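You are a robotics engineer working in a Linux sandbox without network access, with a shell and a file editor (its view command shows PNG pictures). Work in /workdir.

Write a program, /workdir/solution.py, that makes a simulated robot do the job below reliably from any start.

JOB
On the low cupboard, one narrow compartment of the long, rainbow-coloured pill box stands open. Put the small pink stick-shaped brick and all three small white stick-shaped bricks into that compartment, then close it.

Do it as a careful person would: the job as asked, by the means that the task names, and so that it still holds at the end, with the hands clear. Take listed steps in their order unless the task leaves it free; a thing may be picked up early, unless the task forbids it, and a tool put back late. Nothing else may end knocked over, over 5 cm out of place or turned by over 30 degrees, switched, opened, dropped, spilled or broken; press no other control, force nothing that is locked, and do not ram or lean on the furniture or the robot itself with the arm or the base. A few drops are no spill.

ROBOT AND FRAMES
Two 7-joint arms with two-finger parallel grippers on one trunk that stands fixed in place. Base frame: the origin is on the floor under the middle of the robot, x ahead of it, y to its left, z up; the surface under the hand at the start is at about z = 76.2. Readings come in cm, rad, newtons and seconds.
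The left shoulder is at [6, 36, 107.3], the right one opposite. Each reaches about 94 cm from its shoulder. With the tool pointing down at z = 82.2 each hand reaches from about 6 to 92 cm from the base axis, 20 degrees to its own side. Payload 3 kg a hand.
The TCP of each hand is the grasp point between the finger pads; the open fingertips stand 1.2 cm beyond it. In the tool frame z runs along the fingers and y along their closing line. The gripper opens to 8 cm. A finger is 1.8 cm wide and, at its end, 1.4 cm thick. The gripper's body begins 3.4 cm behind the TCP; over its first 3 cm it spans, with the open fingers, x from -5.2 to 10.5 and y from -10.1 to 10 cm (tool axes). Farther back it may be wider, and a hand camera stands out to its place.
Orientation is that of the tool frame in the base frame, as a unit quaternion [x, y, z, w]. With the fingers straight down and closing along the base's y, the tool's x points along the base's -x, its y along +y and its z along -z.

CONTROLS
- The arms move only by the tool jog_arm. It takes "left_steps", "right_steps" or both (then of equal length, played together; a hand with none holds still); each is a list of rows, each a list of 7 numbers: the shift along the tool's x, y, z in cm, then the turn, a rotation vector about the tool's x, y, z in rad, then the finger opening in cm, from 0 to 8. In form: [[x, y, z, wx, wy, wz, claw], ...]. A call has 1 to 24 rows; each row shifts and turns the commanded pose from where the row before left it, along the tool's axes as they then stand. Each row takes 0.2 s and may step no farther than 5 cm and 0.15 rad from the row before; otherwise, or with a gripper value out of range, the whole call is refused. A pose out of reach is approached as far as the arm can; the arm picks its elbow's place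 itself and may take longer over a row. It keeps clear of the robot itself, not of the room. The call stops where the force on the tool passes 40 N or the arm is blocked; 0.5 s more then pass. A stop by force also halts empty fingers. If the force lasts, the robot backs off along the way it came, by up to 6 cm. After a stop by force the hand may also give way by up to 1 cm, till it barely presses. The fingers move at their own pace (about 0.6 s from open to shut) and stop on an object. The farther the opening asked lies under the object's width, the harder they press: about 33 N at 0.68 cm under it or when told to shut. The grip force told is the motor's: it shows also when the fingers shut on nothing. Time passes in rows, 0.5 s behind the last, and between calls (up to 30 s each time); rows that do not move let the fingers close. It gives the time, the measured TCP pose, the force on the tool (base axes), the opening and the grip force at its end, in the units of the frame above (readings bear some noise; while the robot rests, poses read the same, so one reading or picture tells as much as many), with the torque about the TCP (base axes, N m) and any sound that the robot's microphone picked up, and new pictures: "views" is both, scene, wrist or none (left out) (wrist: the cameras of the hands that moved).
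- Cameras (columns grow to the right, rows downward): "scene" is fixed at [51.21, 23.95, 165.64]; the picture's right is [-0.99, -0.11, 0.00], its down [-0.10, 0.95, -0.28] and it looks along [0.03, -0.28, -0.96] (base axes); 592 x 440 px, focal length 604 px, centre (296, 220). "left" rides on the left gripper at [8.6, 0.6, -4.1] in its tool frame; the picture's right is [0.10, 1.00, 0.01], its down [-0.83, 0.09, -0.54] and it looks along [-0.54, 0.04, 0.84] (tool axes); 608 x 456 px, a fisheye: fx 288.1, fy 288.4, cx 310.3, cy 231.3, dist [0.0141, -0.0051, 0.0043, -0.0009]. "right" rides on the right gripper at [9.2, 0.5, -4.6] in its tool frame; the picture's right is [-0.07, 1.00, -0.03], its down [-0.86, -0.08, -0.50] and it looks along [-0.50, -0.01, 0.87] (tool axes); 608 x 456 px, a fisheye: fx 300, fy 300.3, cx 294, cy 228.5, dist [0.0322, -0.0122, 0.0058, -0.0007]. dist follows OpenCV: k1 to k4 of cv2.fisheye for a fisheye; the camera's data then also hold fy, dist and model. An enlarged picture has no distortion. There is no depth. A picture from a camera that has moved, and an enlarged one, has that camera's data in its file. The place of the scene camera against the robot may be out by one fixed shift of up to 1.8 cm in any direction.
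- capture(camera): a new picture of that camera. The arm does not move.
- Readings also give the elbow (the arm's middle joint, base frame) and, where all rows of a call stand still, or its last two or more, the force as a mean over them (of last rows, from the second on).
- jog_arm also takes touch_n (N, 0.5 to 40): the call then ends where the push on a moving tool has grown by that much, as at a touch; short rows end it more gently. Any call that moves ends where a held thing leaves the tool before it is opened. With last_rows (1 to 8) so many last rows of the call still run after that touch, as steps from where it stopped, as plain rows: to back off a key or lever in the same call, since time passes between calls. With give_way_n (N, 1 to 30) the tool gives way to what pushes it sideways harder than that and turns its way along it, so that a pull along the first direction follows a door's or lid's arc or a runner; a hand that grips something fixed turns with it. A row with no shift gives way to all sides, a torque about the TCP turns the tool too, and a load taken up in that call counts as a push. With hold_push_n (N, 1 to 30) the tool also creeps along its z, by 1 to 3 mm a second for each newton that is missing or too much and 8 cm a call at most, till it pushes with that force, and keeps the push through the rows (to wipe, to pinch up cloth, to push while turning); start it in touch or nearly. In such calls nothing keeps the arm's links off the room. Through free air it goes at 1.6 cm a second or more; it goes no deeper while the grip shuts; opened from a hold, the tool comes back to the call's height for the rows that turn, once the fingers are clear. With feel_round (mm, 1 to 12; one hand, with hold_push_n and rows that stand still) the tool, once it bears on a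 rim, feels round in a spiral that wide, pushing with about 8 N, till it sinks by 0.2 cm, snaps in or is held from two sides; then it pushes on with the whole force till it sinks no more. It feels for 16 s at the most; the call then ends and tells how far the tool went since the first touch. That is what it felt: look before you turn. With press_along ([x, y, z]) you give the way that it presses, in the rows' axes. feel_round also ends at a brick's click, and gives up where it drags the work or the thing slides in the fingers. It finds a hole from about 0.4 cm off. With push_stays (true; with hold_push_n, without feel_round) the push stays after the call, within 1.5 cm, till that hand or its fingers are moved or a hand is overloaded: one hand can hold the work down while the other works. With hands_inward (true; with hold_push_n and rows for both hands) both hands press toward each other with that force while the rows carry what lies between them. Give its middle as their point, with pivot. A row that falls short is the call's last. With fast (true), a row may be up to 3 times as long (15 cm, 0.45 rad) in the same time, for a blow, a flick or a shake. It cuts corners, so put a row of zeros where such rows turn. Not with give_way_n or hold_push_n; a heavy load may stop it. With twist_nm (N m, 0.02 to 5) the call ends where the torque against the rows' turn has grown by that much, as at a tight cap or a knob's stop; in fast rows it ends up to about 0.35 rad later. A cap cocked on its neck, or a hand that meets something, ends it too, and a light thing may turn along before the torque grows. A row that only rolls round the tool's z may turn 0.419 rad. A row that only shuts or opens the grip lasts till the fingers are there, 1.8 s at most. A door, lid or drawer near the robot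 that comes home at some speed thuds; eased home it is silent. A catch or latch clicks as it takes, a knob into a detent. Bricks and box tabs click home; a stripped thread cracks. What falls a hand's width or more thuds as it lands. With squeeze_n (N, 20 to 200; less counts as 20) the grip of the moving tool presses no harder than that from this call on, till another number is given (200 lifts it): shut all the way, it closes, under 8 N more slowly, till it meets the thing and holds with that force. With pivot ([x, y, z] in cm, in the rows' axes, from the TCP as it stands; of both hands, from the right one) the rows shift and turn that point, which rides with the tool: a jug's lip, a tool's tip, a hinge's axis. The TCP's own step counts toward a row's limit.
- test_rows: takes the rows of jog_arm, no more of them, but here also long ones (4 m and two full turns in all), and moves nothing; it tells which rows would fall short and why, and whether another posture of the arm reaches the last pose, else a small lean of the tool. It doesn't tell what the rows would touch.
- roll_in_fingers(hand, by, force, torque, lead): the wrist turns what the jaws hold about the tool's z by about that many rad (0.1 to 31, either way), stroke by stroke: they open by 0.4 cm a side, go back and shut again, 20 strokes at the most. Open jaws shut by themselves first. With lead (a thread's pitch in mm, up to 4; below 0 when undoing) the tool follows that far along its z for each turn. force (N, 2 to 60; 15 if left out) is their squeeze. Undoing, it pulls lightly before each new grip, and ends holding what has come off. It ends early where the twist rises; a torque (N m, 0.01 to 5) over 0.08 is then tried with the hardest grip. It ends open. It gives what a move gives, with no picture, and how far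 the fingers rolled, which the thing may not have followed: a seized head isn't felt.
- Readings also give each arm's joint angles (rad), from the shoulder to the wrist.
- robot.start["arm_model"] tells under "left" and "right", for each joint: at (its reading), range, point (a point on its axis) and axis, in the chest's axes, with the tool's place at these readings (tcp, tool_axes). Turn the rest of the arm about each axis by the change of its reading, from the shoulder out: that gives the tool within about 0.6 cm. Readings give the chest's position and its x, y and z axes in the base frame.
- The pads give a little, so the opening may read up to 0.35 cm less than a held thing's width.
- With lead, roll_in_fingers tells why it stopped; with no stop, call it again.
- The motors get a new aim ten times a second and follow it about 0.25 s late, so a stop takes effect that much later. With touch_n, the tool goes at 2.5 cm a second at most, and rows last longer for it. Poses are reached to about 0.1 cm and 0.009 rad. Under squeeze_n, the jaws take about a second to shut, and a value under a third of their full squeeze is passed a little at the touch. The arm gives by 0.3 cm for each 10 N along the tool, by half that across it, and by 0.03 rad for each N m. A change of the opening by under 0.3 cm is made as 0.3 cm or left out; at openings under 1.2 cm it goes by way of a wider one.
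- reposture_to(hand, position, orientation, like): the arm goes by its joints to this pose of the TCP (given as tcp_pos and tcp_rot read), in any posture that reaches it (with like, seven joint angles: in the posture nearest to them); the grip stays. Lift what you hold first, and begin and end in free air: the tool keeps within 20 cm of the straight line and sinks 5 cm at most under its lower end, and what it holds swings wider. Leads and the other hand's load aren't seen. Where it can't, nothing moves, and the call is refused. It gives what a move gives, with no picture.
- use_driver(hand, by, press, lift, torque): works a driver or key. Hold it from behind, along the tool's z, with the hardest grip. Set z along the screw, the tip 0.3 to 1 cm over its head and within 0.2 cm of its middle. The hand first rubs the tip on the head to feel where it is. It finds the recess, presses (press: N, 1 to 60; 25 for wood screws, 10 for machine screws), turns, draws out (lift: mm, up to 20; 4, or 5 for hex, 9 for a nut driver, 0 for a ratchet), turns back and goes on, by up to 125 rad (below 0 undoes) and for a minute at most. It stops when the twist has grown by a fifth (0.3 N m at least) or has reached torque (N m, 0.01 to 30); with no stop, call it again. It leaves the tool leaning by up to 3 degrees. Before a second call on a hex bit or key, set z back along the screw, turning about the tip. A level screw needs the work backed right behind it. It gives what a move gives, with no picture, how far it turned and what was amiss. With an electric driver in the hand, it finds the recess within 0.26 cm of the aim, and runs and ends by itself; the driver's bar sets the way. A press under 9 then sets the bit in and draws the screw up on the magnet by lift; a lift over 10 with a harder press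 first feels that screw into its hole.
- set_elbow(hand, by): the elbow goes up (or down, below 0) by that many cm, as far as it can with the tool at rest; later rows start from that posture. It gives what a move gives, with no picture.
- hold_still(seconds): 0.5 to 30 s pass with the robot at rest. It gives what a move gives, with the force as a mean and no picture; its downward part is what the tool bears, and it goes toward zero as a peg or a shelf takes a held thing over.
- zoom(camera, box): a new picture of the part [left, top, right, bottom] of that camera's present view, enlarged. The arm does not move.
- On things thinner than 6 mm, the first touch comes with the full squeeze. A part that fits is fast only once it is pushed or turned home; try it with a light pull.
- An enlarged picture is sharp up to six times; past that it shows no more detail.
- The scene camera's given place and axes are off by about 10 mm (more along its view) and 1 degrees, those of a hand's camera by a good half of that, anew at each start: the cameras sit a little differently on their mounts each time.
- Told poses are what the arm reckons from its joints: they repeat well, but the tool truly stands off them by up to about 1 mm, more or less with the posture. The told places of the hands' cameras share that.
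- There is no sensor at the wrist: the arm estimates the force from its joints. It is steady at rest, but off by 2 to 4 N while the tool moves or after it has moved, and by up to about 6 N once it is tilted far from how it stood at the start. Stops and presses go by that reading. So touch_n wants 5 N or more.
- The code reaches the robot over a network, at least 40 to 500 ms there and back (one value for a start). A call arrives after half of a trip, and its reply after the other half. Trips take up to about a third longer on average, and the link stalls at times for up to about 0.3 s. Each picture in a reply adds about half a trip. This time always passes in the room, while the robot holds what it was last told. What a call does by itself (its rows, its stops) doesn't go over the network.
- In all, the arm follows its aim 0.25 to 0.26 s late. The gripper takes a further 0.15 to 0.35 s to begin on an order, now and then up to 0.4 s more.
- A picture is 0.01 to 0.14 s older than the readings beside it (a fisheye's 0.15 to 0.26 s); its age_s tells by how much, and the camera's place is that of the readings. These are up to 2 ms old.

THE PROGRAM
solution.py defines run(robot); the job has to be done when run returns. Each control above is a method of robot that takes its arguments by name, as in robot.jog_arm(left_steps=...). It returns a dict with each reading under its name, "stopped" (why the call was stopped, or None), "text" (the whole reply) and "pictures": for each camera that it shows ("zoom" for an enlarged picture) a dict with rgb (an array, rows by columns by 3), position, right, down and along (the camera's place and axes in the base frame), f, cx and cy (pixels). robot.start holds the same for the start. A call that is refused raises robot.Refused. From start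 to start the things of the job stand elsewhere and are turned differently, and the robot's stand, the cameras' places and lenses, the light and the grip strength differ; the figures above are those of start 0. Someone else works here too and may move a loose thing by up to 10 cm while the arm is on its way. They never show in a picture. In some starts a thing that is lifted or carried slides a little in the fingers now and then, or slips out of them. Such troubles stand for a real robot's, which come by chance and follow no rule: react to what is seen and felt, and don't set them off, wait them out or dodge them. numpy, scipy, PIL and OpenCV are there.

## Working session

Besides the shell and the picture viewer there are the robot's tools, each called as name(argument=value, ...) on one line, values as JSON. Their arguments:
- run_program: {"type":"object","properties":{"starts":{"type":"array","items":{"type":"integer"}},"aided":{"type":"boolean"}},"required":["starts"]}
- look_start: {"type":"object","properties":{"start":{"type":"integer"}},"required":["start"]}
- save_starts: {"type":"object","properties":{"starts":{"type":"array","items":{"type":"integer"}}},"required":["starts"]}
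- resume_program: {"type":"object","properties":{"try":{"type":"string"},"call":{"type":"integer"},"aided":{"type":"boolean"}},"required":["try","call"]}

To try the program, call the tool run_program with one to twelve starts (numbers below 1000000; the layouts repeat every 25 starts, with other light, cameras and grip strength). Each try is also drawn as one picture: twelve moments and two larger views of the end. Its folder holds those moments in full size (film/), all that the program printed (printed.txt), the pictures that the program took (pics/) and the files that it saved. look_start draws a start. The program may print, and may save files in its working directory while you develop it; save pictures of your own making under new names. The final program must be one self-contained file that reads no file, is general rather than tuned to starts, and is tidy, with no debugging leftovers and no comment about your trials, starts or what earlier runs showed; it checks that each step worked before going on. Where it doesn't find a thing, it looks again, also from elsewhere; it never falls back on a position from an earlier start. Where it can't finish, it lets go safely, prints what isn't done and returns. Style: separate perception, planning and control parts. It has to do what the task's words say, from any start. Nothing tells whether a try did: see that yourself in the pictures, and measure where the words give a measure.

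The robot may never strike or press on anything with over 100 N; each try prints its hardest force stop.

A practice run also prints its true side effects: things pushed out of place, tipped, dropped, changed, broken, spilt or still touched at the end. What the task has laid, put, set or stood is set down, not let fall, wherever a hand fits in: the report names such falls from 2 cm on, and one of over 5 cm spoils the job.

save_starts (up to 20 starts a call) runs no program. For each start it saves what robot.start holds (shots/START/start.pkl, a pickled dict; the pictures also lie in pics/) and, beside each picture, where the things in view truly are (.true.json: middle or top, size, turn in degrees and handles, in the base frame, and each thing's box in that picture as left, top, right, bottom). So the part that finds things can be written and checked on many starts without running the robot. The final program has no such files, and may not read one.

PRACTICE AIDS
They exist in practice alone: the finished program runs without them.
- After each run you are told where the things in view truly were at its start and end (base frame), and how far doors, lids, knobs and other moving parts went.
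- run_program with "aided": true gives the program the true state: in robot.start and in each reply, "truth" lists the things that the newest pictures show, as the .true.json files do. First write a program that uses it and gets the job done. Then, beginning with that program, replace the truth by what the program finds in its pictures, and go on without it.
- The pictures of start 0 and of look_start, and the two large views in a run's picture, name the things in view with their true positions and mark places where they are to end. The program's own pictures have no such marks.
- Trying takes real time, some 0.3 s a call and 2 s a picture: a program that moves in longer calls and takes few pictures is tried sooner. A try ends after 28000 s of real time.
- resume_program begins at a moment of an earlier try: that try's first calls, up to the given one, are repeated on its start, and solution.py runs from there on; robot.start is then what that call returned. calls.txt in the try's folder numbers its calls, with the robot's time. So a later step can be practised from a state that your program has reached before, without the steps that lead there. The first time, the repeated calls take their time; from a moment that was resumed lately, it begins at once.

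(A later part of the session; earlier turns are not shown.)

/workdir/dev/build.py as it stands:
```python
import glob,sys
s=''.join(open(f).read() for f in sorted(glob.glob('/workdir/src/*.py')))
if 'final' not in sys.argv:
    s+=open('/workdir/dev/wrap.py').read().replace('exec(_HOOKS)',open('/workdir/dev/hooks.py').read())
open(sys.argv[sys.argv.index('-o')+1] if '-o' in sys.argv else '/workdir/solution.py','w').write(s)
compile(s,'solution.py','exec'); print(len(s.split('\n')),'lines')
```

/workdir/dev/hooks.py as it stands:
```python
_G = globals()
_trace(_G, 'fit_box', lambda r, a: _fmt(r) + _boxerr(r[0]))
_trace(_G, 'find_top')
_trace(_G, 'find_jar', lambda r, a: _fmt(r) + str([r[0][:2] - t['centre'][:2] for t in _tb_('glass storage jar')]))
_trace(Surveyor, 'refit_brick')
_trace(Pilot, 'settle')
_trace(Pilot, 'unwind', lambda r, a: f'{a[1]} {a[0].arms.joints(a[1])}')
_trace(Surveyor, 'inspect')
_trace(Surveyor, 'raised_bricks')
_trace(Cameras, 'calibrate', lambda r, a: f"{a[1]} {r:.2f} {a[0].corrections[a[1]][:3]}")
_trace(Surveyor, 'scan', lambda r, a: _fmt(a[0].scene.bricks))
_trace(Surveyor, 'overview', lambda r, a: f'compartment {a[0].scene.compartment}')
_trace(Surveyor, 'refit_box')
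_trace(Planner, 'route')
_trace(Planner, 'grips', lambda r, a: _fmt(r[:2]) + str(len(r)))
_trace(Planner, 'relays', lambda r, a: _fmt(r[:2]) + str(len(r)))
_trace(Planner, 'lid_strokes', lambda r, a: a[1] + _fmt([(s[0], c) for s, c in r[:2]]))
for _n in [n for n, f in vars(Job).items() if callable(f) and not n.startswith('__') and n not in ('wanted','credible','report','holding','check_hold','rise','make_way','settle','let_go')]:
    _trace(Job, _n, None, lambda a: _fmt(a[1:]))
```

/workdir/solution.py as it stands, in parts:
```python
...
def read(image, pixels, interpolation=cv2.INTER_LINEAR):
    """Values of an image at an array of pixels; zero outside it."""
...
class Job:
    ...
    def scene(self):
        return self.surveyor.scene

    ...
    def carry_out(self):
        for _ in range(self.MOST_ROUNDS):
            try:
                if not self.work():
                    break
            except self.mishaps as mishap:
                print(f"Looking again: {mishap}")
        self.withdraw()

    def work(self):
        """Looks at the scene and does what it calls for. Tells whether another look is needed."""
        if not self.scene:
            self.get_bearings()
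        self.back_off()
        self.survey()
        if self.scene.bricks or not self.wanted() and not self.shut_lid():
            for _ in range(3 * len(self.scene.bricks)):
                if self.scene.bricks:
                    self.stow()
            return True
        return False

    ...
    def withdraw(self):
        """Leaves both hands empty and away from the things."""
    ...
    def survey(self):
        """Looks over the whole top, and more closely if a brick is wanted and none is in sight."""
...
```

run_program(starts=[20,21,22,23,24,801,835,857,878,909])

```text
start 20: the program ran to its end; ended at 334 s after 169 calls; force stops 0; side effects: none; picture: runs/024_start20/film.png
truly, at the start (base frame, cm): four-stud brick middle [47.2, 17.9, 76.8], turned -147.0 degrees; parts box top [56.4, -7.0, 76.6], turned 0.0 degrees; four-stud brick middle [56.4, 18.3, 76.8], turned 52.0 degrees; four-stud brick middle [55.3, -20.0, 76.8], turned -130.0 degrees; four-stud brick middle [52.9, 6.2, 76.8], turned 84.0 degrees; flip middle [56.3, -3.6, 80.6], turned to 125.0 degrees (shut 0.0, open 125.0); lid middle [55.5, -32.4, 93.2], turned -94.0 degrees; glass storage jar middle [55.5, -32.4, 84.7], turned -94.0 degrees; kitchen scale middle [60.7, 37.7, 77.4], turned -94.0 degrees; kitchen scale tare button middle [51.7, 32.9, 78.4], slid to -0.0 (shut 0.0, open 0.2); square brick middle [75.8, 28.9, 77.2], turned 74.0 degrees; wide brick middle [76.1, 32.7, 77.2], turned 76.0 degrees; wide brick middle [75.5, 25.1, 77.2], turned 97.0 degrees; square brick middle [70.7, -20.8, 77.2], turned 78.0 degrees; square brick middle [78.1, 28.4, 77.2], turned 72.0 degrees; three-stud brick middle [73.5, -21.3, 77.2], turned 73.0 degrees
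truly, at the end (base frame, cm): four-stud brick middle [55.9, -7.0, 77.2], turned -89.0 degrees; parts box top [56.4, -7.0, 76.6], turned 0.0 degrees; four-stud brick middle [55.8, -7.0, 77.8], turned 88.0 degrees; four-stud brick middle [56.7, -6.7, 77.8], turned 91.0 degrees; four-stud brick middle [57.0, -7.1, 77.2], turned -90.0 degrees; flip middle [56.4, -7.1, 78.9], turned to -0.0 degrees (shut 0.0, open 125.0)
truly, parts that move: flip turns from 0 (shut) to 125 (open) degrees: 125 at the start, -0 to 125 on the way, -0 at the end; kitchen scale tare button slides from 0 (shut) to 2 (open) mm: -0 at the start, -0 to -0 on the way, -0 at the end; flip turns from 0 (shut) to 125 (open) degrees: 125 at the start, -0 to 125 on the way, -0 at the end; flip turns from 0 (shut) to 125 (open) degrees: -0 at the start, -0 to -0 on the way, -0 at the end; flip turns from 0 (shut) to 125 (open) degrees: -0 at the start, -0 to -0 on the way, -0 at the end; flip turns from 0 (shut) to 125 (open) degrees: -0 at the start, -0 to -0 on the way, -0 at the end; flip turns from 0 (shut) to 125 (open) degrees: -0 at the start, -0 to -0 on the way, -0 at the end; flip turns from 0 (shut) to 125 (open) degrees: -0 at the start, -0 to -0 on the way, -0 at the end
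Looking again: a white brick is not where it was seen
Looking again: the right hand stopped short: stopped in row 3 (right hand): the held thing left the tool; the commanded pose is now the measured one
The four bricks are in the compartment and its lid is shut.

start 21: the program ran to its end; ended at 247 s after 138 calls; force stops 0; side effects: none; picture: runs/024_start21/film.png
truly, at the start (base frame, cm): four-stud brick middle [60.0, 1.3, 76.6], turned -84.0 degrees; parts box top [68.8, 9.4, 76.5], turned -77.0 degrees; four-stud brick middle [59.6, 15.1, 76.6], turned -22.0 degrees; four-stud brick middle [57.6, -11.1, 76.6], turned -66.0 degrees; four-stud brick middle [56.0, 2.4, 76.6], turned 87.0 degrees; flip middle [72.2, 10.2, 80.4], turned to 125.0 degrees (shut 0.0, open 125.0); lid middle [52.1, -33.0, 93.1], turned -125.0 degrees; kitchen scale tare button middle [50.3, 24.2, 78.3], slid to -0.0 (shut 0.0, open 0.2); kitchen scale middle [59.1, 29.2, 77.2], turned -93.0 degrees; glass storage jar middle [52.1, -33.0, 84.5], turned -125.0 degrees; flip middle [67.0, 17.0, 78.8], turned to -0.0 degrees (shut 0.0, open 125.0); flip middle [67.6, 14.5, 78.8], turned to -0.0 degrees (shut 0.0, open 125.0); flip middle [68.2, 11.9, 78.8], turned to -0.0 degrees (shut 0.0, open 125.0); four-stud brick middle [75.9, -17.7, 77.0], turned 83.0 degrees; square brick middle [75.4, -23.5, 77.0], turned 81.0 degrees; flip middle [70.5, 1.8, 78.8], turned to -0.0 degrees (shut 0.0, open 125.0)
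truly, at the end (base frame, cm): four-stud brick middle [68.8, 8.9, 77.0], turned 7.0 degrees; parts box top [68.8, 9.4, 76.5], turned -77.0 degrees; four-stud brick middle [68.5, 9.9, 77.1], turned 1.0 degrees; four-stud brick middle [68.6, 8.8, 77.7], turned 28.0 degrees; four-stud brick middle [68.4, 10.0, 77.7], turned -166.0 degrees; flip middle [68.8, 9.4, 78.8], turned to -0.0 degrees (shut 0.0, open 125.0); lid middle [52.1, -33.0, 93.1], turned -125.0 degrees; glass storage jar middle [52.1, -33.0, 84.5], turned -125.0 degrees
truly, parts that move: flip turns from 0 (shut) to 125 (open) degrees: 125 at the start, -0 to 125 on the way, -0 at the end; kitchen scale tare button slides from 0 (shut) to 2 (open) mm: -0 at the start, -0 to -0 on the way, -0 at the end; flip turns from 0 (shut) to 125 (open) degrees: -0 at the start, -0 to -0 on the way, -0 at the end; flip turns from 0 (shut) to 125 (open) degrees: -0 at the start, -0 to -0 on the way, -0 at the end; flip turns from 0 (shut) to 125 (open) degrees: -0 at the start, -0 to -0 on the way, -0 at the end; flip turns from 0 (shut) to 125 (open) degrees: -0 at the start, -0 to -0 on the way, -0 at the end; flip turns from 0 (shut) to 125 (open) degrees: -0 at the start, -0 to -0 on the way, -0 at the end; flip turns from 0 (shut) to 125 (open) degrees: -0 at the start, -0 to -0 on the way, -0 at the end
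Looking again: a white brick is not where it was seen
The four bricks are in the compartment and its lid is shut.

start 22: the program ran to its end; ended at 434 s after 313 calls; force stops 0; side effects: none; picture: runs/024_start22/film.png
truly, at the start (base frame, cm): four-stud brick middle [43.7, -4.4, 76.9], turned -167.0 degrees; parts box top [51.7, 15.4, 76.8], turned 92.0 degrees; four-stud brick middle [41.5, 23.0, 76.9], turned -27.0 degrees; four-stud brick middle [66.8, -26.3, 76.9], turned 116.0 degrees; four-stud brick middle [44.8, 9.6, 76.9], turned 85.0 degrees; flip middle [48.3, 15.2, 80.7], turned to 125.0 degrees (shut 0.0, open 125.0); lid middle [38.9, -21.2, 93.3], turned -84.0 degrees; kitchen scale tare button middle [39.9, 31.7, 78.5], slid to -0.0 (shut 0.0, open 0.2); kitchen scale middle [49.0, 36.4, 77.5], turned -95.0 degrees; square brick middle [63.1, -17.0, 77.3], turned 79.0 degrees; flip middle [51.5, 23.2, 79.0], turned to -0.0 degrees (shut 0.0, open 125.0); three-stud brick middle [65.9, -17.4, 77.3], turned 75.0 degrees; six-stud brick middle [68.2, -17.6, 77.3], turned 90.0 degrees; sorting tray middle [66.0, -14.4, 77.7], turned 85.0 degrees; flip middle [51.6, 20.6, 79.0], turned to -0.0 degrees (shut 0.0, open 125.0); four-stud brick middle [63.9, -11.2, 77.3], turned 81.0 degrees
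truly, at the end (base frame, cm): four-stud brick middle [42.5, -14.0, 76.9], turned -157.0 degrees; parts box top [51.7, 15.4, 76.8], turned 92.0 degrees; four-stud brick middle [51.9, 14.8, 77.3], turned -178.0 degrees; four-stud brick middle [52.1, 14.7, 77.9], turned 5.0 degrees; four-stud brick middle [51.9, 15.8, 77.3], turned -168.0 degrees; flip middle [48.3, 15.2, 80.7], turned to 125.0 degrees (shut 0.0, open 125.0); lid middle [38.9, -21.2, 93.3], turned -84.0 degrees; glass storage jar middle [38.9, -21.2, 84.8], turned -84.0 degrees
truly, parts that move: flip turns from 0 (shut) to 125 (open) degrees: 125 at the start, 125 to 125 on the way, 125 at the end; kitchen scale tare button slides from 0 (shut) to 2 (open) mm: -0 at the start, -0 to -0 on the way, -0 at the end; flip turns from 0 (shut) to 125 (open) degrees: -0 at the start, -0 to -0 on the way, -0 at the end; flip turns from 0 (shut) to 125 (open) degrees: -0 at the start, -0 to -0 on the way, -0 at the end; flip turns from 0 (shut) to 125 (open) degrees: 125 at the start, 125 to 125 on the way, 125 at the end; flip turns from 0 (shut) to 125 (open) degrees: -0 at the start, -0 to -0 on the way, -0 at the end; flip turns from 0 (shut) to 125 (open) degrees: -0 at the start, -0 to -0 on the way, -0 at the end; flip turns from 0 (shut) to 125 (open) degrees: -0 at the start, -0 to -0 on the way, -0 at the end
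Looking again: a pink brick is not where it was seen
Looking again: no hand can get at a brick
Looking again: no hand can get at a brick
Looking again: no hand can get at a brick
Looking again: no hand can get at a brick
Looking again: no hand can get at a brick
Looking again: no hand can get at a brick
Looking again: no hand can get at a brick
Looking again: no hand can get at a brick
Looking again: no hand can get at a brick
Looking again: no hand can get at a brick
Looking again: no hand can get at a brick
Looking again: no hand can get at a brick
Looking again: no hand can get at a brick
Looking again: no hand can get at a brick
Looking again: no hand can get at a brick
Looking again: no hand can get at a brick
Looking again: no hand can get at a brick
Not done: a pink brick is not in the compartment; the lid is not shut.

start 23: the program ran to its end; ended at 356 s after 143 calls; force stops 0; side effects: none; picture: runs/024_start23/film.png
truly, at the start (base frame, cm): four-stud brick middle [75.2, -20.6, 76.0], turned 91.0 degrees; parts box top [76.7, 11.1, 75.9], turned -56.0 degrees; four-stud brick middle [83.6, 21.4, 76.0], turned 115.0 degrees; four-stud brick middle [71.5, -12.2, 76.0], turned -10.0 degrees; four-stud brick middle [64.9, 5.4, 76.0], turned 129.0 degrees; flip middle [79.5, 13.0, 79.8], turned to 125.0 degrees (shut 0.0, open 125.0); lid middle [86.5, -26.5, 92.5], turned -13.0 degrees; kitchen scale middle [50.0, 26.4, 76.6], turned -50.0 degrees; kitchen scale tare button middle [46.9, 16.6, 77.7], slid to -0.0 (shut 0.0, open 0.2); glass storage jar middle [86.5, -26.5, 83.9], turned -13.0 degrees; flip middle [81.0, 4.6, 78.2], turned to -0.0 degrees (shut 0.0, open 125.0); flip middle [79.5, 6.7, 78.2], turned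 to -0.0 degrees (shut 0.0, open 125.0); flip middle [78.1, 8.9, 78.2], turned to -0.0 degrees (shut 0.0, open 125.0); wide brick middle [62.5, 40.6, 76.4], turned 121.0 degrees; square brick middle [65.0, 37.7, 76.4], turned 119.0 degrees; wide brick middle [67.5, 34.7, 76.4], turned 142.0 degrees
truly, at the end (base frame, cm): four-stud brick middle [76.2, 11.7, 77.1], turned -146.0 degrees; parts box top [76.7, 11.0, 75.9], turned -56.0 degrees; four-stud brick middle [76.9, 10.8, 76.8], turned -138.0 degrees; four-stud brick middle [77.3, 10.3, 76.5], turned 35.0 degrees; four-stud brick middle [76.2, 11.2, 76.5], turned -132.0 degrees; flip middle [76.7, 10.9, 78.2], turned to -0.0 degrees (shut 0.0, open 125.0)
truly, parts that move: flip turns from 0 (shut) to 125 (open) degrees: 125 at the start, 125 to 125 on the way, 125 at the end; kitchen scale tare button slides from 0 (shut) to 2 (open) mm: -0 at the start, -0 to -0 on the way, -0 at the end; flip turns from 0 (shut) to 125 (open) degrees: -0 at the start, -0 to -0 on the way, -0 at the end; flip turns from 0 (shut) to 125 (open) degrees: -0 at the start, -0 to -0 on the way, -0 at the end; flip turns from 0 (shut) to 125 (open) degrees: -0 at the start, -0 to -0 on the way, -0 at the end; flip turns from 0 (shut) to 125 (open) degrees: -0 at the start, -0 to -0 on the way, -0 at the end; flip turns from 0 (shut) to 125 (open) degrees: -0 at the start, -0 to -0 on the way, -0 at the end; flip turns from 0 (shut) to 125 (open) degrees: -0 at the start, -0 to -0 on the way, -0 at the end
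The four bricks are in the compartment and its lid is shut.

start 24: the program ran to its end; ended at 259 s after 142 calls; force stops 0; side effects: none; picture: runs/024_start24/film.png
truly, at the start (base frame, cm): four-stud brick middle [74.3, -13.4, 75.8], turned -70.0 degrees; parts box top [60.4, 16.9, 75.7], turned 108.0 degrees; four-stud brick middle [67.1, 3.0, 75.8], turned 39.0 degrees; four-stud brick middle [72.3, -16.4, 75.8], turned 130.0 degrees; four-stud brick middle [57.9, 6.9, 75.8], turned 139.0 degrees; flip middle [57.1, 15.9, 79.6], turned to 125.0 degrees (shut 0.0, open 125.0); flip middle [58.1, 24.4, 77.9], turned to -0.0 degrees (shut 0.0, open 125.0); flip middle [58.9, 21.9, 77.9], turned to -0.0 degrees (shut 0.0, open 125.0); flip middle [59.7, 19.4, 77.9], turned to -0.0 degrees (shut 0.0, open 125.0); flip middle [61.2, 14.5, 77.9], turned to -0.0 degrees (shut 0.0, open 125.0); pill box middle [60.4, 16.9, 76.6], turned 108.0 degrees; kitchen scale tare button middle [43.1, 21.4, 77.4], slid to -0.0 (shut 0.0, open 0.2); flip middle [62.0, 12.0, 77.9], turned to -0.0 degrees (shut 0.0, open 125.0); flip middle [62.8, 9.5, 77.9], turned to -0.0 degrees (shut 0.0, open 125.0); wide brick middle [55.3, 36.2, 76.2], turned 153.0 degrees; closed brick ring middle [67.9, 27.7, 75.8], turned -37.0 degrees
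truly, at the end (base frame, cm): four-stud brick middle [60.4, 17.2, 76.2], turned 16.0 degrees; parts box top [60.5, 16.9, 75.7], turned 108.0 degrees; four-stud brick middle [60.9, 16.4, 76.8], turned -162.0 degrees; four-stud brick middle [60.5, 17.1, 76.9], turned -163.0 degrees; flip middle [60.6, 17.0, 77.9], turned to -0.0 degrees (shut 0.0, open 125.0)
truly, parts that move: flip turns from 0 (shut) to 125 (open) degrees: 125 at the start, 125 to 125 on the way, 125 at the end; flip turns from 0 (shut) to 125 (open) degrees: -0 at the start, -0 to -0 on the way, -0 at the end; flip turns from 0 (shut) to 125 (open) degrees: -0 at the start, -0 to -0 on the way, -0 at the end; flip turns from 0 (shut) to 125 (open) degrees: -0 at the start, -0 to -0 on the way, -0 at the end; flip turns from 0 (shut) to 125 (open) degrees: -0 at the start, -0 to -0 on the way, -0 at the end; kitchen scale tare button slides from 0 (shut) to 2 (open) mm: -0 at the start, -0 to -0 on the way, -0 at the end; flip turns from 0 (shut) to 125 (open) degrees: -0 at the start, -0 to -0 on the way, -0 at the end; flip turns from 0 (shut) to 125 (open) degrees: -0 at the start, -0 to -0 on the way, -0 at the end
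Looking again: the right hand stopped short: stopped in row 5 (right hand): the held thing left the tool; the commanded pose is now the measured one
The four bricks are in the compartment and its lid is shut.

start 801: the program ran to its end; ended at 368 s after 167 calls; force stops 0; side effects: none; picture: runs/024_start801/film.png
truly, at the start (base frame, cm): four-stud brick middle [53.4, 14.0, 75.8], turned 152.0 degrees; parts box top [69.9, 6.7, 75.6], turned 143.0 degrees; four-stud brick middle [85.3, 3.0, 75.8], turned 77.0 degrees; four-stud brick middle [77.9, -7.0, 75.8], turned -138.0 degrees; four-stud brick middle [61.7, 4.0, 75.8], turned 142.0 degrees; flip middle [67.9, 4.0, 79.6], turned to 125.0 degrees (shut 0.0, open 125.0); square brick middle [54.6, 35.5, 76.2], turned 132.0 degrees; wide brick middle [57.7, 33.2, 76.2], turned 155.0 degrees; square brick middle [56.2, 37.2, 76.2], turned 130.0 degrees; lid middle [87.0, -22.6, 92.2], turned -77.0 degrees; wide brick middle [51.5, 37.7, 76.2], turned 134.0 degrees; three-stud brick middle [59.3, 35.2, 76.2], turned 128.0 degrees; sorting tray middle [56.2, 37.4, 76.6], turned 142.0 degrees; wide brick middle [53.3, 39.8, 76.2], turned 146.0 degrees; square brick middle [57.7, 39.3, 76.2], turned 129.0 degrees; wide brick middle [60.7, 37.0, 76.2], turned 148.0 degrees
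truly, at the end (base frame, cm): four-stud brick middle [70.4, 6.5, 76.2], turned 54.0 degrees; parts box top [70.0, 6.7, 75.6], turned 143.0 degrees; four-stud brick middle [69.4, 7.0, 76.8], turned -124.0 degrees; four-stud brick middle [70.3, 6.6, 76.8], turned 63.0 degrees; flip middle [70.0, 6.8, 77.9], turned to -0.0 degrees (shut 0.0, open 125.0)
truly, parts that move: flip turns from 0 (shut) to 125 (open) degrees: 125 at the start, -0 to 125 on the way, -0 at the end; flip turns from 0 (shut) to 125 (open) degrees: 125 at the start, 125 to 125 on the way, 125 at the end; flip turns from 0 (shut) to 125 (open) degrees: -0 at the start, -0 to -0 on the way, -0 at the end; flip turns from 0 (shut) to 125 (open) degrees: -0 at the start, -0 to -0 on the way, -0 at the end; flip turns from 0 (shut) to 125 (open) degrees: -0 at the start, -0 to -0 on the way, -0 at the end; flip turns from 0 (shut) to 125 (open) degrees: -0 at the start, -0 to -0 on the way, -0 at the end; flip turns from 0 (shut) to 125 (open) degrees: -0 at the start, -0 to -0 on the way, -0 at the end; flip turns from 0 (shut) to 125 (open) degrees: -0 at the start, -0 to -0 on the way, -0 at the end
Looking again: a pink brick is not where it was seen
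The four bricks are in the compartment and its lid is shut.

start 835: the program ran to its end; ended at 362 s after 169 calls; force stops 0; side effects: none; picture: runs/024_start835/film.png
truly, at the start (base frame, cm): four-stud brick middle [68.0, -26.0, 77.2], turned -40.0 degrees; parts box top [56.5, 8.0, 77.0], turned 58.0 degrees; four-stud brick middle [65.6, 24.9, 77.2], turned 149.0 degrees; four-stud brick middle [39.6, -20.1, 77.2], turned -76.0 degrees; four-stud brick middle [46.8, 9.6, 77.2], turned 92.0 degrees; flip middle [53.6, 9.8, 81.0], turned to 125.0 degrees (shut 0.0, open 125.0); lid middle [53.2, -25.6, 93.6], turned -105.0 degrees; glass storage jar middle [53.2, -25.6, 85.1], turned -105.0 degrees; flip middle [60.7, 14.5, 79.3], turned to -0.0 degrees (shut 0.0, open 125.0); flip middle [59.3, 12.3, 79.3], turned to -0.0 degrees (shut 0.0, open 125.0); wide brick middle [66.3, 31.6, 77.6], turned 106.0 degrees; three-stud brick middle [68.9, 31.8, 77.6], turned 78.0 degrees; square brick middle [66.1, 35.5, 77.6], turned 82.0 degrees; flip middle [57.9, 10.1, 79.3], turned to -0.0 degrees (shut 0.0, open 125.0); wide brick middle [71.2, 31.9, 77.6], turned 99.0 degrees; closed brick ring middle [70.1, 17.9, 77.2], turned -116.0 degrees
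truly, at the end (base frame, cm): four-stud brick middle [57.1, 8.7, 77.6], turned -32.0 degrees; parts box top [56.5, 8.0, 77.0], turned 58.0 degrees; four-stud brick middle [56.1, 7.3, 77.6], turned -36.0 degrees; four-stud brick middle [56.5, 7.9, 78.2], turned 149.0 degrees; four-stud brick middle [56.5, 7.8, 77.6], turned 144.0 degrees; flip middle [56.6, 7.9, 79.3], turned to -0.0 degrees (shut 0.0, open 125.0); lid middle [53.2, -25.6, 93.6], turned -105.0 degrees
truly, parts that move: flip turns from 0 (shut) to 125 (open) degrees: 125 at the start, -0 to 125 on the way, -0 at the end; flip turns from 0 (shut) to 125 (open) degrees: -0 at the start, -0 to -0 on the way, -0 at the end; flip turns from 0 (shut) to 125 (open) degrees: -0 at the start, -0 to -0 on the way, -0 at the end; flip turns from 0 (shut) to 125 (open) degrees: -0 at the start, -0 to -0 on the way, -0 at the end; flip turns from 0 (shut) to 125 (open) degrees: -0 at the start, -0 to -0 on the way, -0 at the end; flip turns from 0 (shut) to 125 (open) degrees: -0 at the start, -0 to -0 on the way, -0 at the end; flip turns from 0 (shut) to 125 (open) degrees: -0 at the start, -0 to -0 on the way, -0 at the end; flip turns from 0 (shut) to 125 (open) degrees: 125 at the start, 125 to 125 on the way, 125 at the end
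Looking again: a white brick is not where it was seen
The four bricks are in the compartment and its lid is shut.

start 857: the program ran to its end; ended at 245 s after 124 calls; force stops 0; side effects: none; picture: runs/024_start857/film.png
truly, at the start (base frame, cm): four-stud brick middle [70.2, 8.8, 76.0], turned 162.0 degrees; parts box top [68.7, 1.0, 75.8], turned 124.0 degrees; four-stud brick middle [58.4, 5.7, 76.0], turned 135.0 degrees; four-stud brick middle [71.4, -12.5, 76.0], turned -162.0 degrees; four-stud brick middle [58.0, 1.4, 76.0], turned 135.0 degrees; flip middle [65.9, -0.9, 79.8], turned to 125.0 degrees (shut 0.0, open 125.0); wide brick middle [57.2, 30.8, 76.4], turned 149.0 degrees; square brick middle [54.4, 33.5, 76.4], turned 125.0 degrees; wide brick middle [51.6, 36.0, 76.4], turned 128.0 degrees; square brick middle [56.2, 34.9, 76.4], turned 124.0 degrees; three-stud brick middle [59.0, 32.6, 76.4], turned 121.0 degrees; sorting tray middle [56.2, 35.2, 76.8], turned 135.0 degrees; kitchen scale middle [37.2, 23.2, 76.6], turned -61.0 degrees; wide brick middle [53.6, 37.9, 76.4], turned 139.0 degrees; wide brick middle [60.6, 34.3, 76.4], turned 142.0 degrees; square brick middle [57.9, 36.9, 76.4], turned 122.0 degrees
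truly, at the end (base frame, cm): four-stud brick middle [68.9, 1.3, 76.9], turned -146.0 degrees; parts box top [68.8, 1.1, 75.8], turned 124.0 degrees; four-stud brick middle [69.3, 0.7, 77.0], turned 34.0 degrees; four-stud brick middle [68.4, 1.5, 76.4], turned -143.0 degrees; flip middle [68.8, 1.1, 78.1], turned to -0.0 degrees (shut 0.0, open 125.0)
truly, parts that move: flip turns from 0 (shut) to 125 (open) degrees: 125 at the start, -0 to 125 on the way, -0 at the end; kitchen scale tare button slides from 0 (shut) to 2 (open) mm: -0 at the start, -0 to -0 on the way, -0 at the end; flip turns from 0 (shut) to 125 (open) degrees: 125 at the start, 125 to 125 on the way, 125 at the end; flip turns from 0 (shut) to 125 (open) degrees: -0 at the start, -0 to -0 on the way, -0 at the end; flip turns from 0 (shut) to 125 (open) degrees: -0 at the start, -0 to -0 on the way, -0 at the end; flip turns from 0 (shut) to 125 (open) degrees: -0 at the start, -0 to -0 on the way, -0 at the end; flip turns from 0 (shut) to 125 (open) degrees: -0 at the start, -0 to -0 on the way, -0 at the end; flip turns from 0 (shut) to 125 (open) degrees: -0 at the start, -0 to -0 on the way, -0 at the end
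The four bricks are in the compartment and its lid is shut.

start 878: the program ran to its end; ended at 261 s after 139 calls; force stops 0; side effects: none; picture: runs/024_start878/film.png
truly, at the start (base frame, cm): four-stud brick middle [77.6, 6.2, 75.8], turned 6.0 degrees; parts box top [62.2, 0.0, 75.7], turned 168.0 degrees; four-stud brick middle [64.7, 9.9, 75.8], turned 86.0 degrees; four-stud brick middle [54.4, -11.7, 75.8], turned -146.0 degrees; four-stud brick middle [60.9, 6.4, 75.8], turned 93.0 degrees; flip middle [61.5, -3.3, 79.6], turned to 125.0 degrees (shut 0.0, open 125.0); lid middle [67.0, -23.9, 92.2], turned -42.0 degrees; glass storage jar middle [67.0, -23.9, 83.7], turned -42.0 degrees; kitchen scale tare button middle [52.8, 24.1, 77.4], slid to -0.0 (shut 0.0, open 0.2); kitchen scale middle [61.7, 29.0, 76.4], turned -93.0 degrees; flip middle [57.2, 1.2, 77.9], turned to -0.0 degrees (shut 0.0, open 125.0); flip middle [54.6, 1.8, 77.9], turned to -0.0 degrees (shut 0.0, open 125.0); flip middle [59.7, 0.7, 77.9], turned to -0.0 degrees (shut 0.0, open 125.0); flip middle [64.8, -0.4, 77.9], turned to -0.0 degrees (shut 0.0, open 125.0); pill box middle [62.2, 0.0, 76.6], turned 168.0 degrees; flip middle [67.3, -1.0, 77.9], turned to -0.0 degrees (shut 0.0, open 125.0)
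truly, at the end (base frame, cm): four-stud brick middle [62.3, -0.3, 76.9], turned 77.0 degrees; parts box top [62.3, 0.1, 75.7], turned 168.0 degrees; four-stud brick middle [63.1, -0.2, 76.8], turned 77.0 degrees; four-stud brick middle [61.9, 0.5, 76.3], turned 78.0 degrees; flip middle [62.3, 0.2, 77.9], turned to -0.0 degrees (shut 0.0, open 125.0)
truly, parts that move: flip turns from 0 (shut) to 125 (open) degrees: 125 at the start, -0 to 125 on the way, -0 at the end; kitchen scale tare button slides from 0 (shut) to 2 (open) mm: -0 at the start, -0 to -0 on the way, -0 at the end; flip turns from 0 (shut) to 125 (open) degrees: -0 at the start, -0 to -0 on the way, -0 at the end; flip turns from 0 (shut) to 125 (open) degrees: -0 at the start, -0 to -0 on the way, -0 at the end; flip turns from 0 (shut) to 125 (open) degrees: -0 at the start, -0 to -0 on the way, -0 at the end; flip turns from 0 (shut) to 125 (open) degrees: -0 at the start, -0 to -0 on the way, -0 at the end; flip turns from 0 (shut) to 125 (open) degrees: -0 at the start, -0 to -0 on the way, -0 at the end; flip turns from 0 (shut) to 125 (open) degrees: -0 at the start, -0 to -0 on the way, -0 at the end
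Looking again: a white brick is not where it was seen
The four bricks are in the compartment and its lid is shut.

start 909: the program ran to its end; ended at 290 s after 153 calls; force stops 0; side effects: none; picture: runs/024_start909/film.png
truly, at the start (base frame, cm): four-stud brick middle [65.5, -20.8, 76.2], turned 103.0 degrees; parts box top [60.2, 13.9, 76.1], turned -85.0 degrees; four-stud brick middle [40.6, 17.6, 76.2], turned 105.0 degrees; four-stud brick middle [56.4, 4.4, 76.2], turned -104.0 degrees; four-stud brick middle [48.6, 10.0, 76.2], turned 92.0 degrees; flip middle [63.6, 14.3, 80.0], turned to 125.0 degrees (shut 0.0, open 125.0); lid middle [53.6, -23.8, 92.6], turned -81.0 degrees; kitchen scale middle [49.3, 37.0, 76.8], turned -88.0 degrees; wide brick middle [67.5, 39.7, 76.6], turned 85.0 degrees; square brick middle [67.8, 35.9, 76.6], turned 83.0 degrees; wide brick middle [68.1, 32.1, 76.6], turned 106.0 degrees; wide brick middle [70.2, 39.7, 76.6], turned 96.0 degrees; square brick middle [70.1, 35.8, 76.6], turned 81.0 degrees; flip middle [59.4, 21.7, 78.3], turned to -0.0 degrees (shut 0.0, open 125.0); sorting tray middle [70.3, 35.9, 77.0], turned 92.0 degrees; kitchen scale tare button middle [40.9, 31.2, 77.8], slid to -0.0 (shut 0.0, open 0.2)
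truly, at the end (base frame, cm): four-stud brick middle [60.1, 13.9, 76.6], turned 6.0 degrees; parts box top [60.2, 13.9, 76.1], turned -85.0 degrees; four-stud brick middle [60.2, 13.1, 76.6], turned 5.0 degrees; four-stud brick middle [60.0, 14.7, 77.2], turned -178.0 degrees; four-stud brick middle [60.0, 14.6, 76.6], turned 6.0 degrees; flip middle [60.1, 13.9, 78.3], turned to -0.0 degrees (shut 0.0, open 125.0); lid middle [53.6, -23.8, 92.6], turned -81.0 degrees
truly, parts that move: flip turns from 0 (shut) to 125 (open) degrees: 125 at the start, -0 to 125 on the way, -0 at the end; flip turns from 0 (shut) to 125 (open) degrees: -0 at the start, -0 to -0 on the way, -0 at the end; kitchen scale tare button slides from 0 (shut) to 2 (open) mm: -0 at the start, -0 to -0 on the way, -0 at the end; flip turns from 0 (shut) to 125 (open) degrees: -0 at the start, -0 to -0 on the way, -0 at the end; flip turns from 0 (shut) to 125 (open) degrees: -0 at the start, -0 to -0 on the way, -0 at the end; flip turns from 0 (shut) to 125 (open) degrees: -0 at the start, -0 to -0 on the way, -0 at the end; flip turns from 0 (shut) to 125 (open) degrees: -0 at the start, -0 to -0 on the way, -0 at the end; flip turns from 0 (shut) to 125 (open) degrees: -0 at the start, -0 to -0 on the way, -0 at the end
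Looking again: the fingers missed a white brick
The four bricks are in the compartment and its lid is shut.
```

View /workdir/runs/024_start22/film.png

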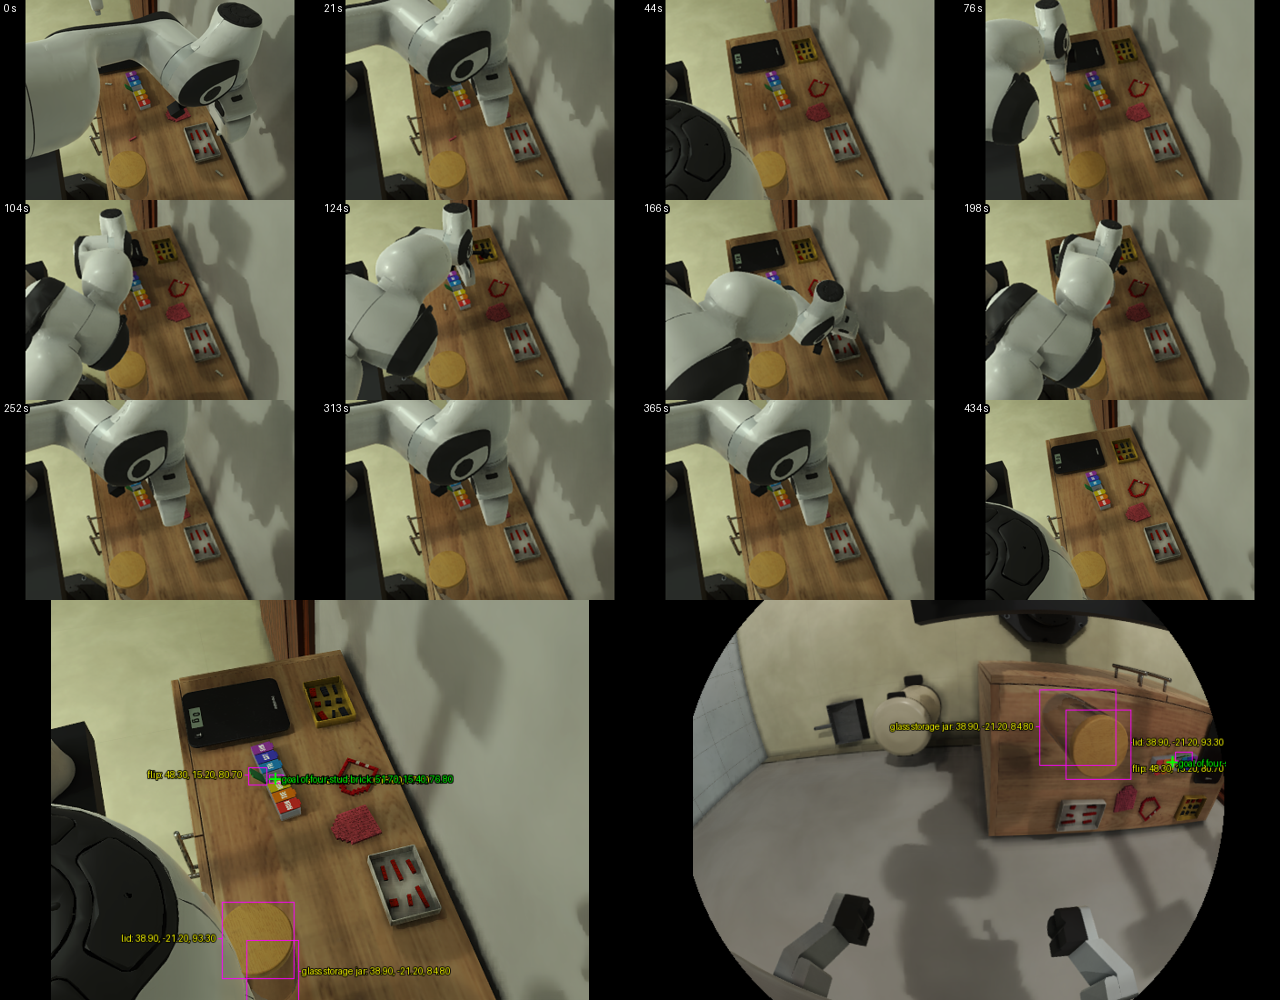

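```bash
cd /workdir && cp solution.py tmp/solution_024.py && cp -r src tmp/src_024 && cat src/20_arm.py && sed -n 56,90p src/21_scene.py && cat src/01_pose.py && sed -n 1,39p dev/kin.py && cat dev/scenes.py
```

```text
# ======================================================================================
# Planning: the arm's shape and motion
# ======================================================================================

def balls(xs, ys, zs, radius):
    return lattice(xs, ys, zs, [radius])


HAND_BALLS = np.concatenate([
    balls([-0.6, 0.6], np.linspace(-9.0, 9.0, 13), [-4.6], 1.3),     # gripper body, lower edge
    balls([0], np.linspace(-7.6, 7.6, 7), [-7.8], 3.0),              # gripper body
    balls([-3.7], [-0.9, 0.9], [-5.3, -8.0], 1.9),                   # housing on its back
    balls([9.1], [-0.7, 0.7], [-6.2], 2.1),                          # camera
    balls([6.0], [0], [-8.0], 1.6),                                  # camera bracket
    balls([0], [-6.5, 6.5], [-12.0], 3.2),                           # handle and cable
    balls([0], [0], [-12.5, -16.0, -20.0, -24.5], 4.9)])             # last two links


def finger_balls(gap):
    half = gap / 2
    return np.concatenate([balls([-0.25, 0.25], [-half - 0.72, half + 0.72], [0.5], 0.78),
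                           balls([0], [-half - 1.2, half + 1.2], [-0.9], 1.0),
                           balls([0], [-half - 1.8, half + 1.8], [-2.4], 1.1)])


def finger_corners(gap):
    """Points on the outline of both fingers, for where they come too close to things for balls."""
    finger = np.concatenate([lattice([-0.88, 0, 0.88], [0, 0.7, 1.45], [FINGERTIP, 0.3, -0.6]),
                             lattice([-1, 1], [0.6, 2.1], [-1.5]), lattice([-1.1, 1.1], [0.6, 2.7], [-2.5])])
    return np.concatenate([(finger + [0, gap / 2, 0]) * [1, side, 1] for side in (-1, 1)])


def turns_about(axis, angles):
    skew = np.cross(np.eye(3), axis)
    angles = angles[:, None, None]
    return np.eye(3) + np.sin(angles) * skew + (1 - np.cos(angles)) * skew @ skew


class ArmModel:
    """Kinematics of one arm, for many postures at once."""

    LIMIT_MARGIN = 0.14
    LEAST_ELBOW_BEND = 0.57
    LEAST_WRIST_BEND, MOST_FOREARM_ROLL = -0.03, 1.55       # beyond these the wrist flips over

    def __init__(self, model, chest, chest_axes):
        chest_axes = np.array(chest_axes)
        self.rest, self.limits = np.array(model["at"]), np.array(model["range"])
        self.points = chest + np.array(model["point"]) @ chest_axes
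        self.axes = np.array(model["axis"]) @ chest_axes
        self.axes /= np.linalg.norm(self.axes, axis=1, keepdims=True)
        self.tcp = chest + np.array(model["tcp"]) @ chest_axes
        self.tool_axes = (np.array(model["tool_axes"]) @ chest_axes).T

    def forward(self, joints):
        """The TCP, the tool's axes, and a point on and the direction of each joint's axis."""
        turn, shift = np.tile(np.eye(3), (len(joints), 1, 1)), np.zeros((len(joints), 3))
        points, axes = [], []
        for point, axis, angles in zip(self.points, self.axes, (joints - self.rest).T):
            points.append(turn @ point + shift)
            axes.append(turn @ axis)
            turn = turn @ turns_about(axis, angles)
            shift = points[-1] - turn @ point
        return turn @ self.tcp + shift, turn @ self.tool_axes, np.stack(points, 1), np.stack(axes, 1)

    def follow(self, joints, paths):
        """The postures that the least joint motion gives along paths of (x, y, z, yaw, lean).

        Also gives the joint angle to spare at each pose; it is negative where the pose is out of reach.
        """
        joints = np.tile(joints, (len(paths), 1))
        postures, spares = [], []
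        for poses in np.moveaxis(paths, 1, 0):
            wanted = tool_axes(poses[:, 3], poses[:, 4])
            for _ in range(3):
                tcp, tool, points, axes = self.forward(joints)
                twist = np.cross(tool, wanted, axis=1).sum(axis=2) / 2
                error = np.concatenate([(poses[:, :3] - tcp) / 100, twist], axis=1)
                jacobian = np.concatenate([np.cross(axes, tcp[:, None] - points) / 100, axes], axis=2)
                damped = jacobian.transpose(0, 2, 1) @ jacobian + 1e-4 * np.eye(6)
                step = (jacobian @ np.linalg.solve(damped, error[..., None]))[..., 0]
                joints = joints + step / np.maximum(np.abs(step).max(axis=1, keepdims=True) / 0.5, 1)
            spare = np.minimum(joints - self.limits[:, 0], self.limits[:, 1] - joints) - self.LIMIT_MARGIN
            from_singular = 6 * np.sqrt(np.linalg.eigvalsh(damped)[:, 0]) - 0.12
            from_flip = np.minimum(joints[:, 5] - self.LEAST_WRIST_BEND, self.MOST_FOREARM_ROLL - np.abs(joints[:, 4]))
            spare = np.min([spare.min(axis=1), joints[:, 3] - self.LEAST_ELBOW_BEND, from_singular, from_flip], axis=0)
            postures.append(joints)
            spares.append(np.where(np.abs(error).max(axis=1) < 0.003, spare, -9.0))
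        return np.stack(postures, 1), np.stack(spares, 1)

    def shape(self, joints, gap):
        """Centres and radii of balls that cover the fingers, the hand, the wrist and the forearm."""
        tcp, tool, points, axes = self.forward(joints)
        on_tool = np.concatenate([finger_balls(gap), HAND_BALLS])
        elbow, wrist, flange = points[:, 3], points[:, 4], points[:, 6]
        back = axes[:, 4] * np.sign(np.sum(axes[:, 4] * (elbow - wrist), axis=1, keepdims=True))
        aside = -axes[:, 5] * np.sign(self.axes[5, 1] * self.points[0, 1])    # the forearm bulges inward
        on_arm = [((wrist + flange) / 2, 5.0), (wrist, 5.3), (wrist + 4 * aside, 5.3),
                  (wrist + 8.3 * aside, 5.3), (wrist + 8 * aside + 6 * back, 4.5),
                  (wrist + 6 * aside + 12 * back, 4.5), (wrist + 3 * aside + 18 * back, 5.5),
                  (wrist + 24 * back, 6.2), (wrist + 31 * back, 6.2), (elbow, 9.0)]
        centres = np.concatenate([tcp[:, None] + on_tool[:, :3] @ tool.transpose(0, 2, 1),
                                  np.stack([centre for centre, _ in on_arm], 1)], axis=1)
        return centres, np.concatenate([on_tool[:, 3], [radius for _, radius in on_arm]])


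        """Distance from the jar and the wall, with room for switches and door handles on the wall."""
        x, y, z = np.moveaxis(self.top.to_local(points), -1, 0)
        fittings = np.maximum(2 * ramp(z, 32, 42), 9 * ramp(np.abs(y) - TOP_SIZE[1] / 2, -5, 20))
        distance = TOP_SIZE[0] / 2 + WALL_GAP - fittings - x
        if self.jar is not None:
            local = np.stack([np.linalg.norm((points - self.jar)[..., :2], axis=-1), z], axis=-1)
            distance = np.minimum(distance, block_distance(local, -99, [JAR_RADIUS + 0.4, JAR_HEIGHT]))
        return distance

    def low_distance(self, points, but=None):
        """Distance from the things that lie on the cupboard, but for one brick."""
        above = points[..., 2] - self.height - CLUTTER_HEIGHT
        room = read(self.room, self.grid.cells(points))
        distance = np.minimum(block_distance(np.stack([room, above], axis=-1), -99, 0), self.box_distance(points))
        for brick in self.bricks:
            if brick is not but:
                size = np.array([BRICK_LENGTH / 2, BRICK_WIDTH / 2, BRICK_HEIGHT])
                distance = np.minimum(distance, block_distance(brick.frame.to_local(points), -size, size))
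        return distance

    def clearance(self, centres, radii, at_work):
        """The least gap between an arm's balls and the things, for each posture.

        A hand at work may go down among the low things; on its way it has to stay above them all.
        """
        fingers = np.arange(len(radii)) < len(finger_balls(0))
        height = centres[..., 2] - self.height
        if at_work:
            distance = np.where(fingers, np.inf, np.minimum(self.low_distance(centres), height) + 0.4)
        else:
            distance = height - np.where(fingers, LID_TOP - 1, LID_TOP)
        distance = np.minimum(distance, self.lid_distance(centres) + 0.4)
        return (np.minimum(distance, self.tall_distance(centres)) - radii).min(axis=-1)


def tool_axes(yaw, lean):
    """The tool's axes, as columns, for one or many headings of its x and leans about its y."""
    cos, sin, flat, rise = np.cos(yaw), np.sin(yaw), np.cos(lean), np.sin(lean)
    axes = np.array([[cos * flat, sin, cos * rise], [sin * flat, -cos, sin * rise], [rise, 0 * rise, -flat]])
    return np.moveaxis(axes, (0, 1), (-2, -1))


@dataclass(frozen=True)
class Pose:
    """A tool pose: the TCP, the heading of the tool's x, and a lean about the closing line.

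    A positive lean raises the hand camera. The yaw is not wrapped, so it tells how far the wrist
    is wound.
    """
    position: np.ndarray
    yaw: float
    lean: float = 0.0

    @classmethod
    def of(cls, values):
        return cls(np.array(values[:3], float), float(values[3]), float(values[4]))

    @property
    def values(self):
        return np.array([*self.position, self.yaw, self.lean])

    @property
    def axes(self):
        return tool_axes(self.yaw, self.lean)

    def to_base(self, points):
        return self.position + np.asarray(points, float) @ self.axes.T

    def to_local(self, points):
        return (np.asarray(points, float) - self.position) @ self.axes

    def moved(self, shift):
        return replace(self, position=self.position + shift)


# kinematic dry run of the job's planning: kin.py seed0 seed1 [layouts]
exec(open('/workdir/dev/lib.py').read())
import io,contextlib,traceback
SC=pickle.load(open('/workdir/tmp/scenes.pkl','rb'))
def make(s,seed):
    d=SC[s]; top=Frame(**d['top']); sc=Scene(top,Frame(**d['box']),3,d['jar']); sc.grid=Grid(d['low'],d['low']+104,0.2); sc.room=d['room']
    sc.bricks=[Brick(c,Frame(**f)) for c,f in d['bricks']]
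    if seed:
        rng=np.random.default_rng(seed*100+s)
        if 100<=seed<200 or seed>=300:
            pts=at_height(sc.grid.xy,sc.height); taken=(sc.room<0)&((np.abs(sc.box.to_local(pts))>[12.5,8,9]).any(axis=2)); taken=taken.astype(np.uint8)
            o,i=(cv2.distanceTransform(p,cv2.DIST_L2,5) for p in(1-taken,taken)); sc.room=(o-i)*0.2; old=sc.box
            while 1:
                f=Frame(old.origin+heading(rng.uniform(0,7))*rng.uniform(0,10),rng.uniform(0,6.28) if seed%2 else old.yaw); p=f.to_base(lattice(np.linspace(-9.3,9.3,9),[-2.4,2.2,4.5],[0]))
                if read(sc.room,sc.grid.cells(p)).min()>1 and sc.edge_distance(p).min()>0.5 and sc.tall_distance(p).min()>4: break
            sc.box=f
        for i,b in enumerate(sc.bricks):
            p=b.frame.to_base(lattice([-1.4,0,1.4],[-.35,.35],[0.1]))
            if seed>=100 and rng.random()<0.6 and sc.low_distance(p,b).min()>1.5: continue
            while 1:
                f=Frame(b.frame.origin+heading(rng.uniform(0,7))*rng.uniform(3,10),rng.uniform(0,3.14)); p=f.to_base(lattice([-1.4,0,1.4],[-.35,.35],[0.1]))
                if sc.low_distance(p,b).min()>1.0 and sc.edge_distance(p).min()>2 and sc.tall_distance(p).min()>3: break
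            sc.bricks[i]=Brick(b.colour,f)
    return sc
class KArms(Arms):
    def _play(s,hand,poses,**o):
        q,spare=s.models[hand].follow(s.joints(hand),np.array([[p.values for p in poses]]))
        c=Planner(s,replace(s.job.scene,lid_angle=0.0) if o.get('touch_n') and s.claw[hand]==0 and not s.job.grip else s.job.scene)
        cl=c.scene.clearance(*s.models[hand].shape(q[0],s.gap(hand)),True); s.least=min(s.least,cl.min())
        r=s.readings=dict(s.readings); r[hand+'_joint angles']=q[0,-1]; r[hand+'_tcp_pos']=poses[-1].position; r[hand+'_tcp_rot']=Rotation.from_matrix(poses[-1].axes).as_quat(); r['stopped']=None
        if s.claw[hand]>0: r[hand+'_finger_gap']=s.claw[hand]
        elif 'squeeze_n' in o: r[hand+'_finger_gap']=s.job.width if poses[-1].position[2]<s.job.scene.height+2.5 else 0
        if s.job.grip: s.high=max(s.high,max(p.position[2] for p in poses)-s.job.scene.height-1.2); s.out=min(s.out,min(s.job.scene.edge_distance(p.position) for p in poses))
        s.aim[hand],s.aim_axes[hand]=poses[-1],poses[-1].axes
        return spare.min()>-0.12
    def touch_down(s,hand,depth,force=6): return s.job.expect
class KPilot(Pilot):
    def settle(p,hand,pose,*a,**k):
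        p.arms.job.expect=pose.position[2]-tip_depth(pose.lean); r=Pilot.settle(p,hand,pose,*a,**k); p.arms._play(hand,[pose]); return r
# store the first surveyed scene of each layout (replayed with the run's own program)
import sys,glob,pickle,os,re,io,contextlib
exec(open('/workdir/dev/lib.py').read())
out=pickle.load(open('/workdir/tmp/scenes.pkl','rb')) if os.path.exists('/workdir/tmp/scenes.pkl') else {}
for d in sorted(glob.glob('/workdir/runs/012_start*')):
    s=int(d.split('start')[1])
    if s in out or s>19 or not os.path.exists(d+'/rec.pkl') or '006_' in d: continue
    G={}; exec(open(d+'/solution.py').read().split('# ---------------- development')[0],G)
    j=G['Job'](Replay(d)); j.get_bearings(); j.survey(); sc=j.scene
    out[s]=dict(top=vars(sc.top),box=vars(sc.box),jar=sc.jar,bricks=[(b.colour,vars(b.frame)) for b in sc.bricks[:4]],low=sc.grid.low,room=sc.room)
pickle.dump(out,open('/workdir/tmp/scenes.pkl','wb')); print(sorted(out))
```

```bash
cd /workdir && python dev/build.py && python - <<'E'
s=open('solution.py').read()
a='''        self.survey()
        if self.scene.bricks or'''
assert a in s; s=s.replace(a,'''        self.survey()
        return False
        if self.scene.bricks or''').replace('''        self.withdraw()
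''','')
open('solution.py','w').write(s)
E
```

```text
1941 lines
```

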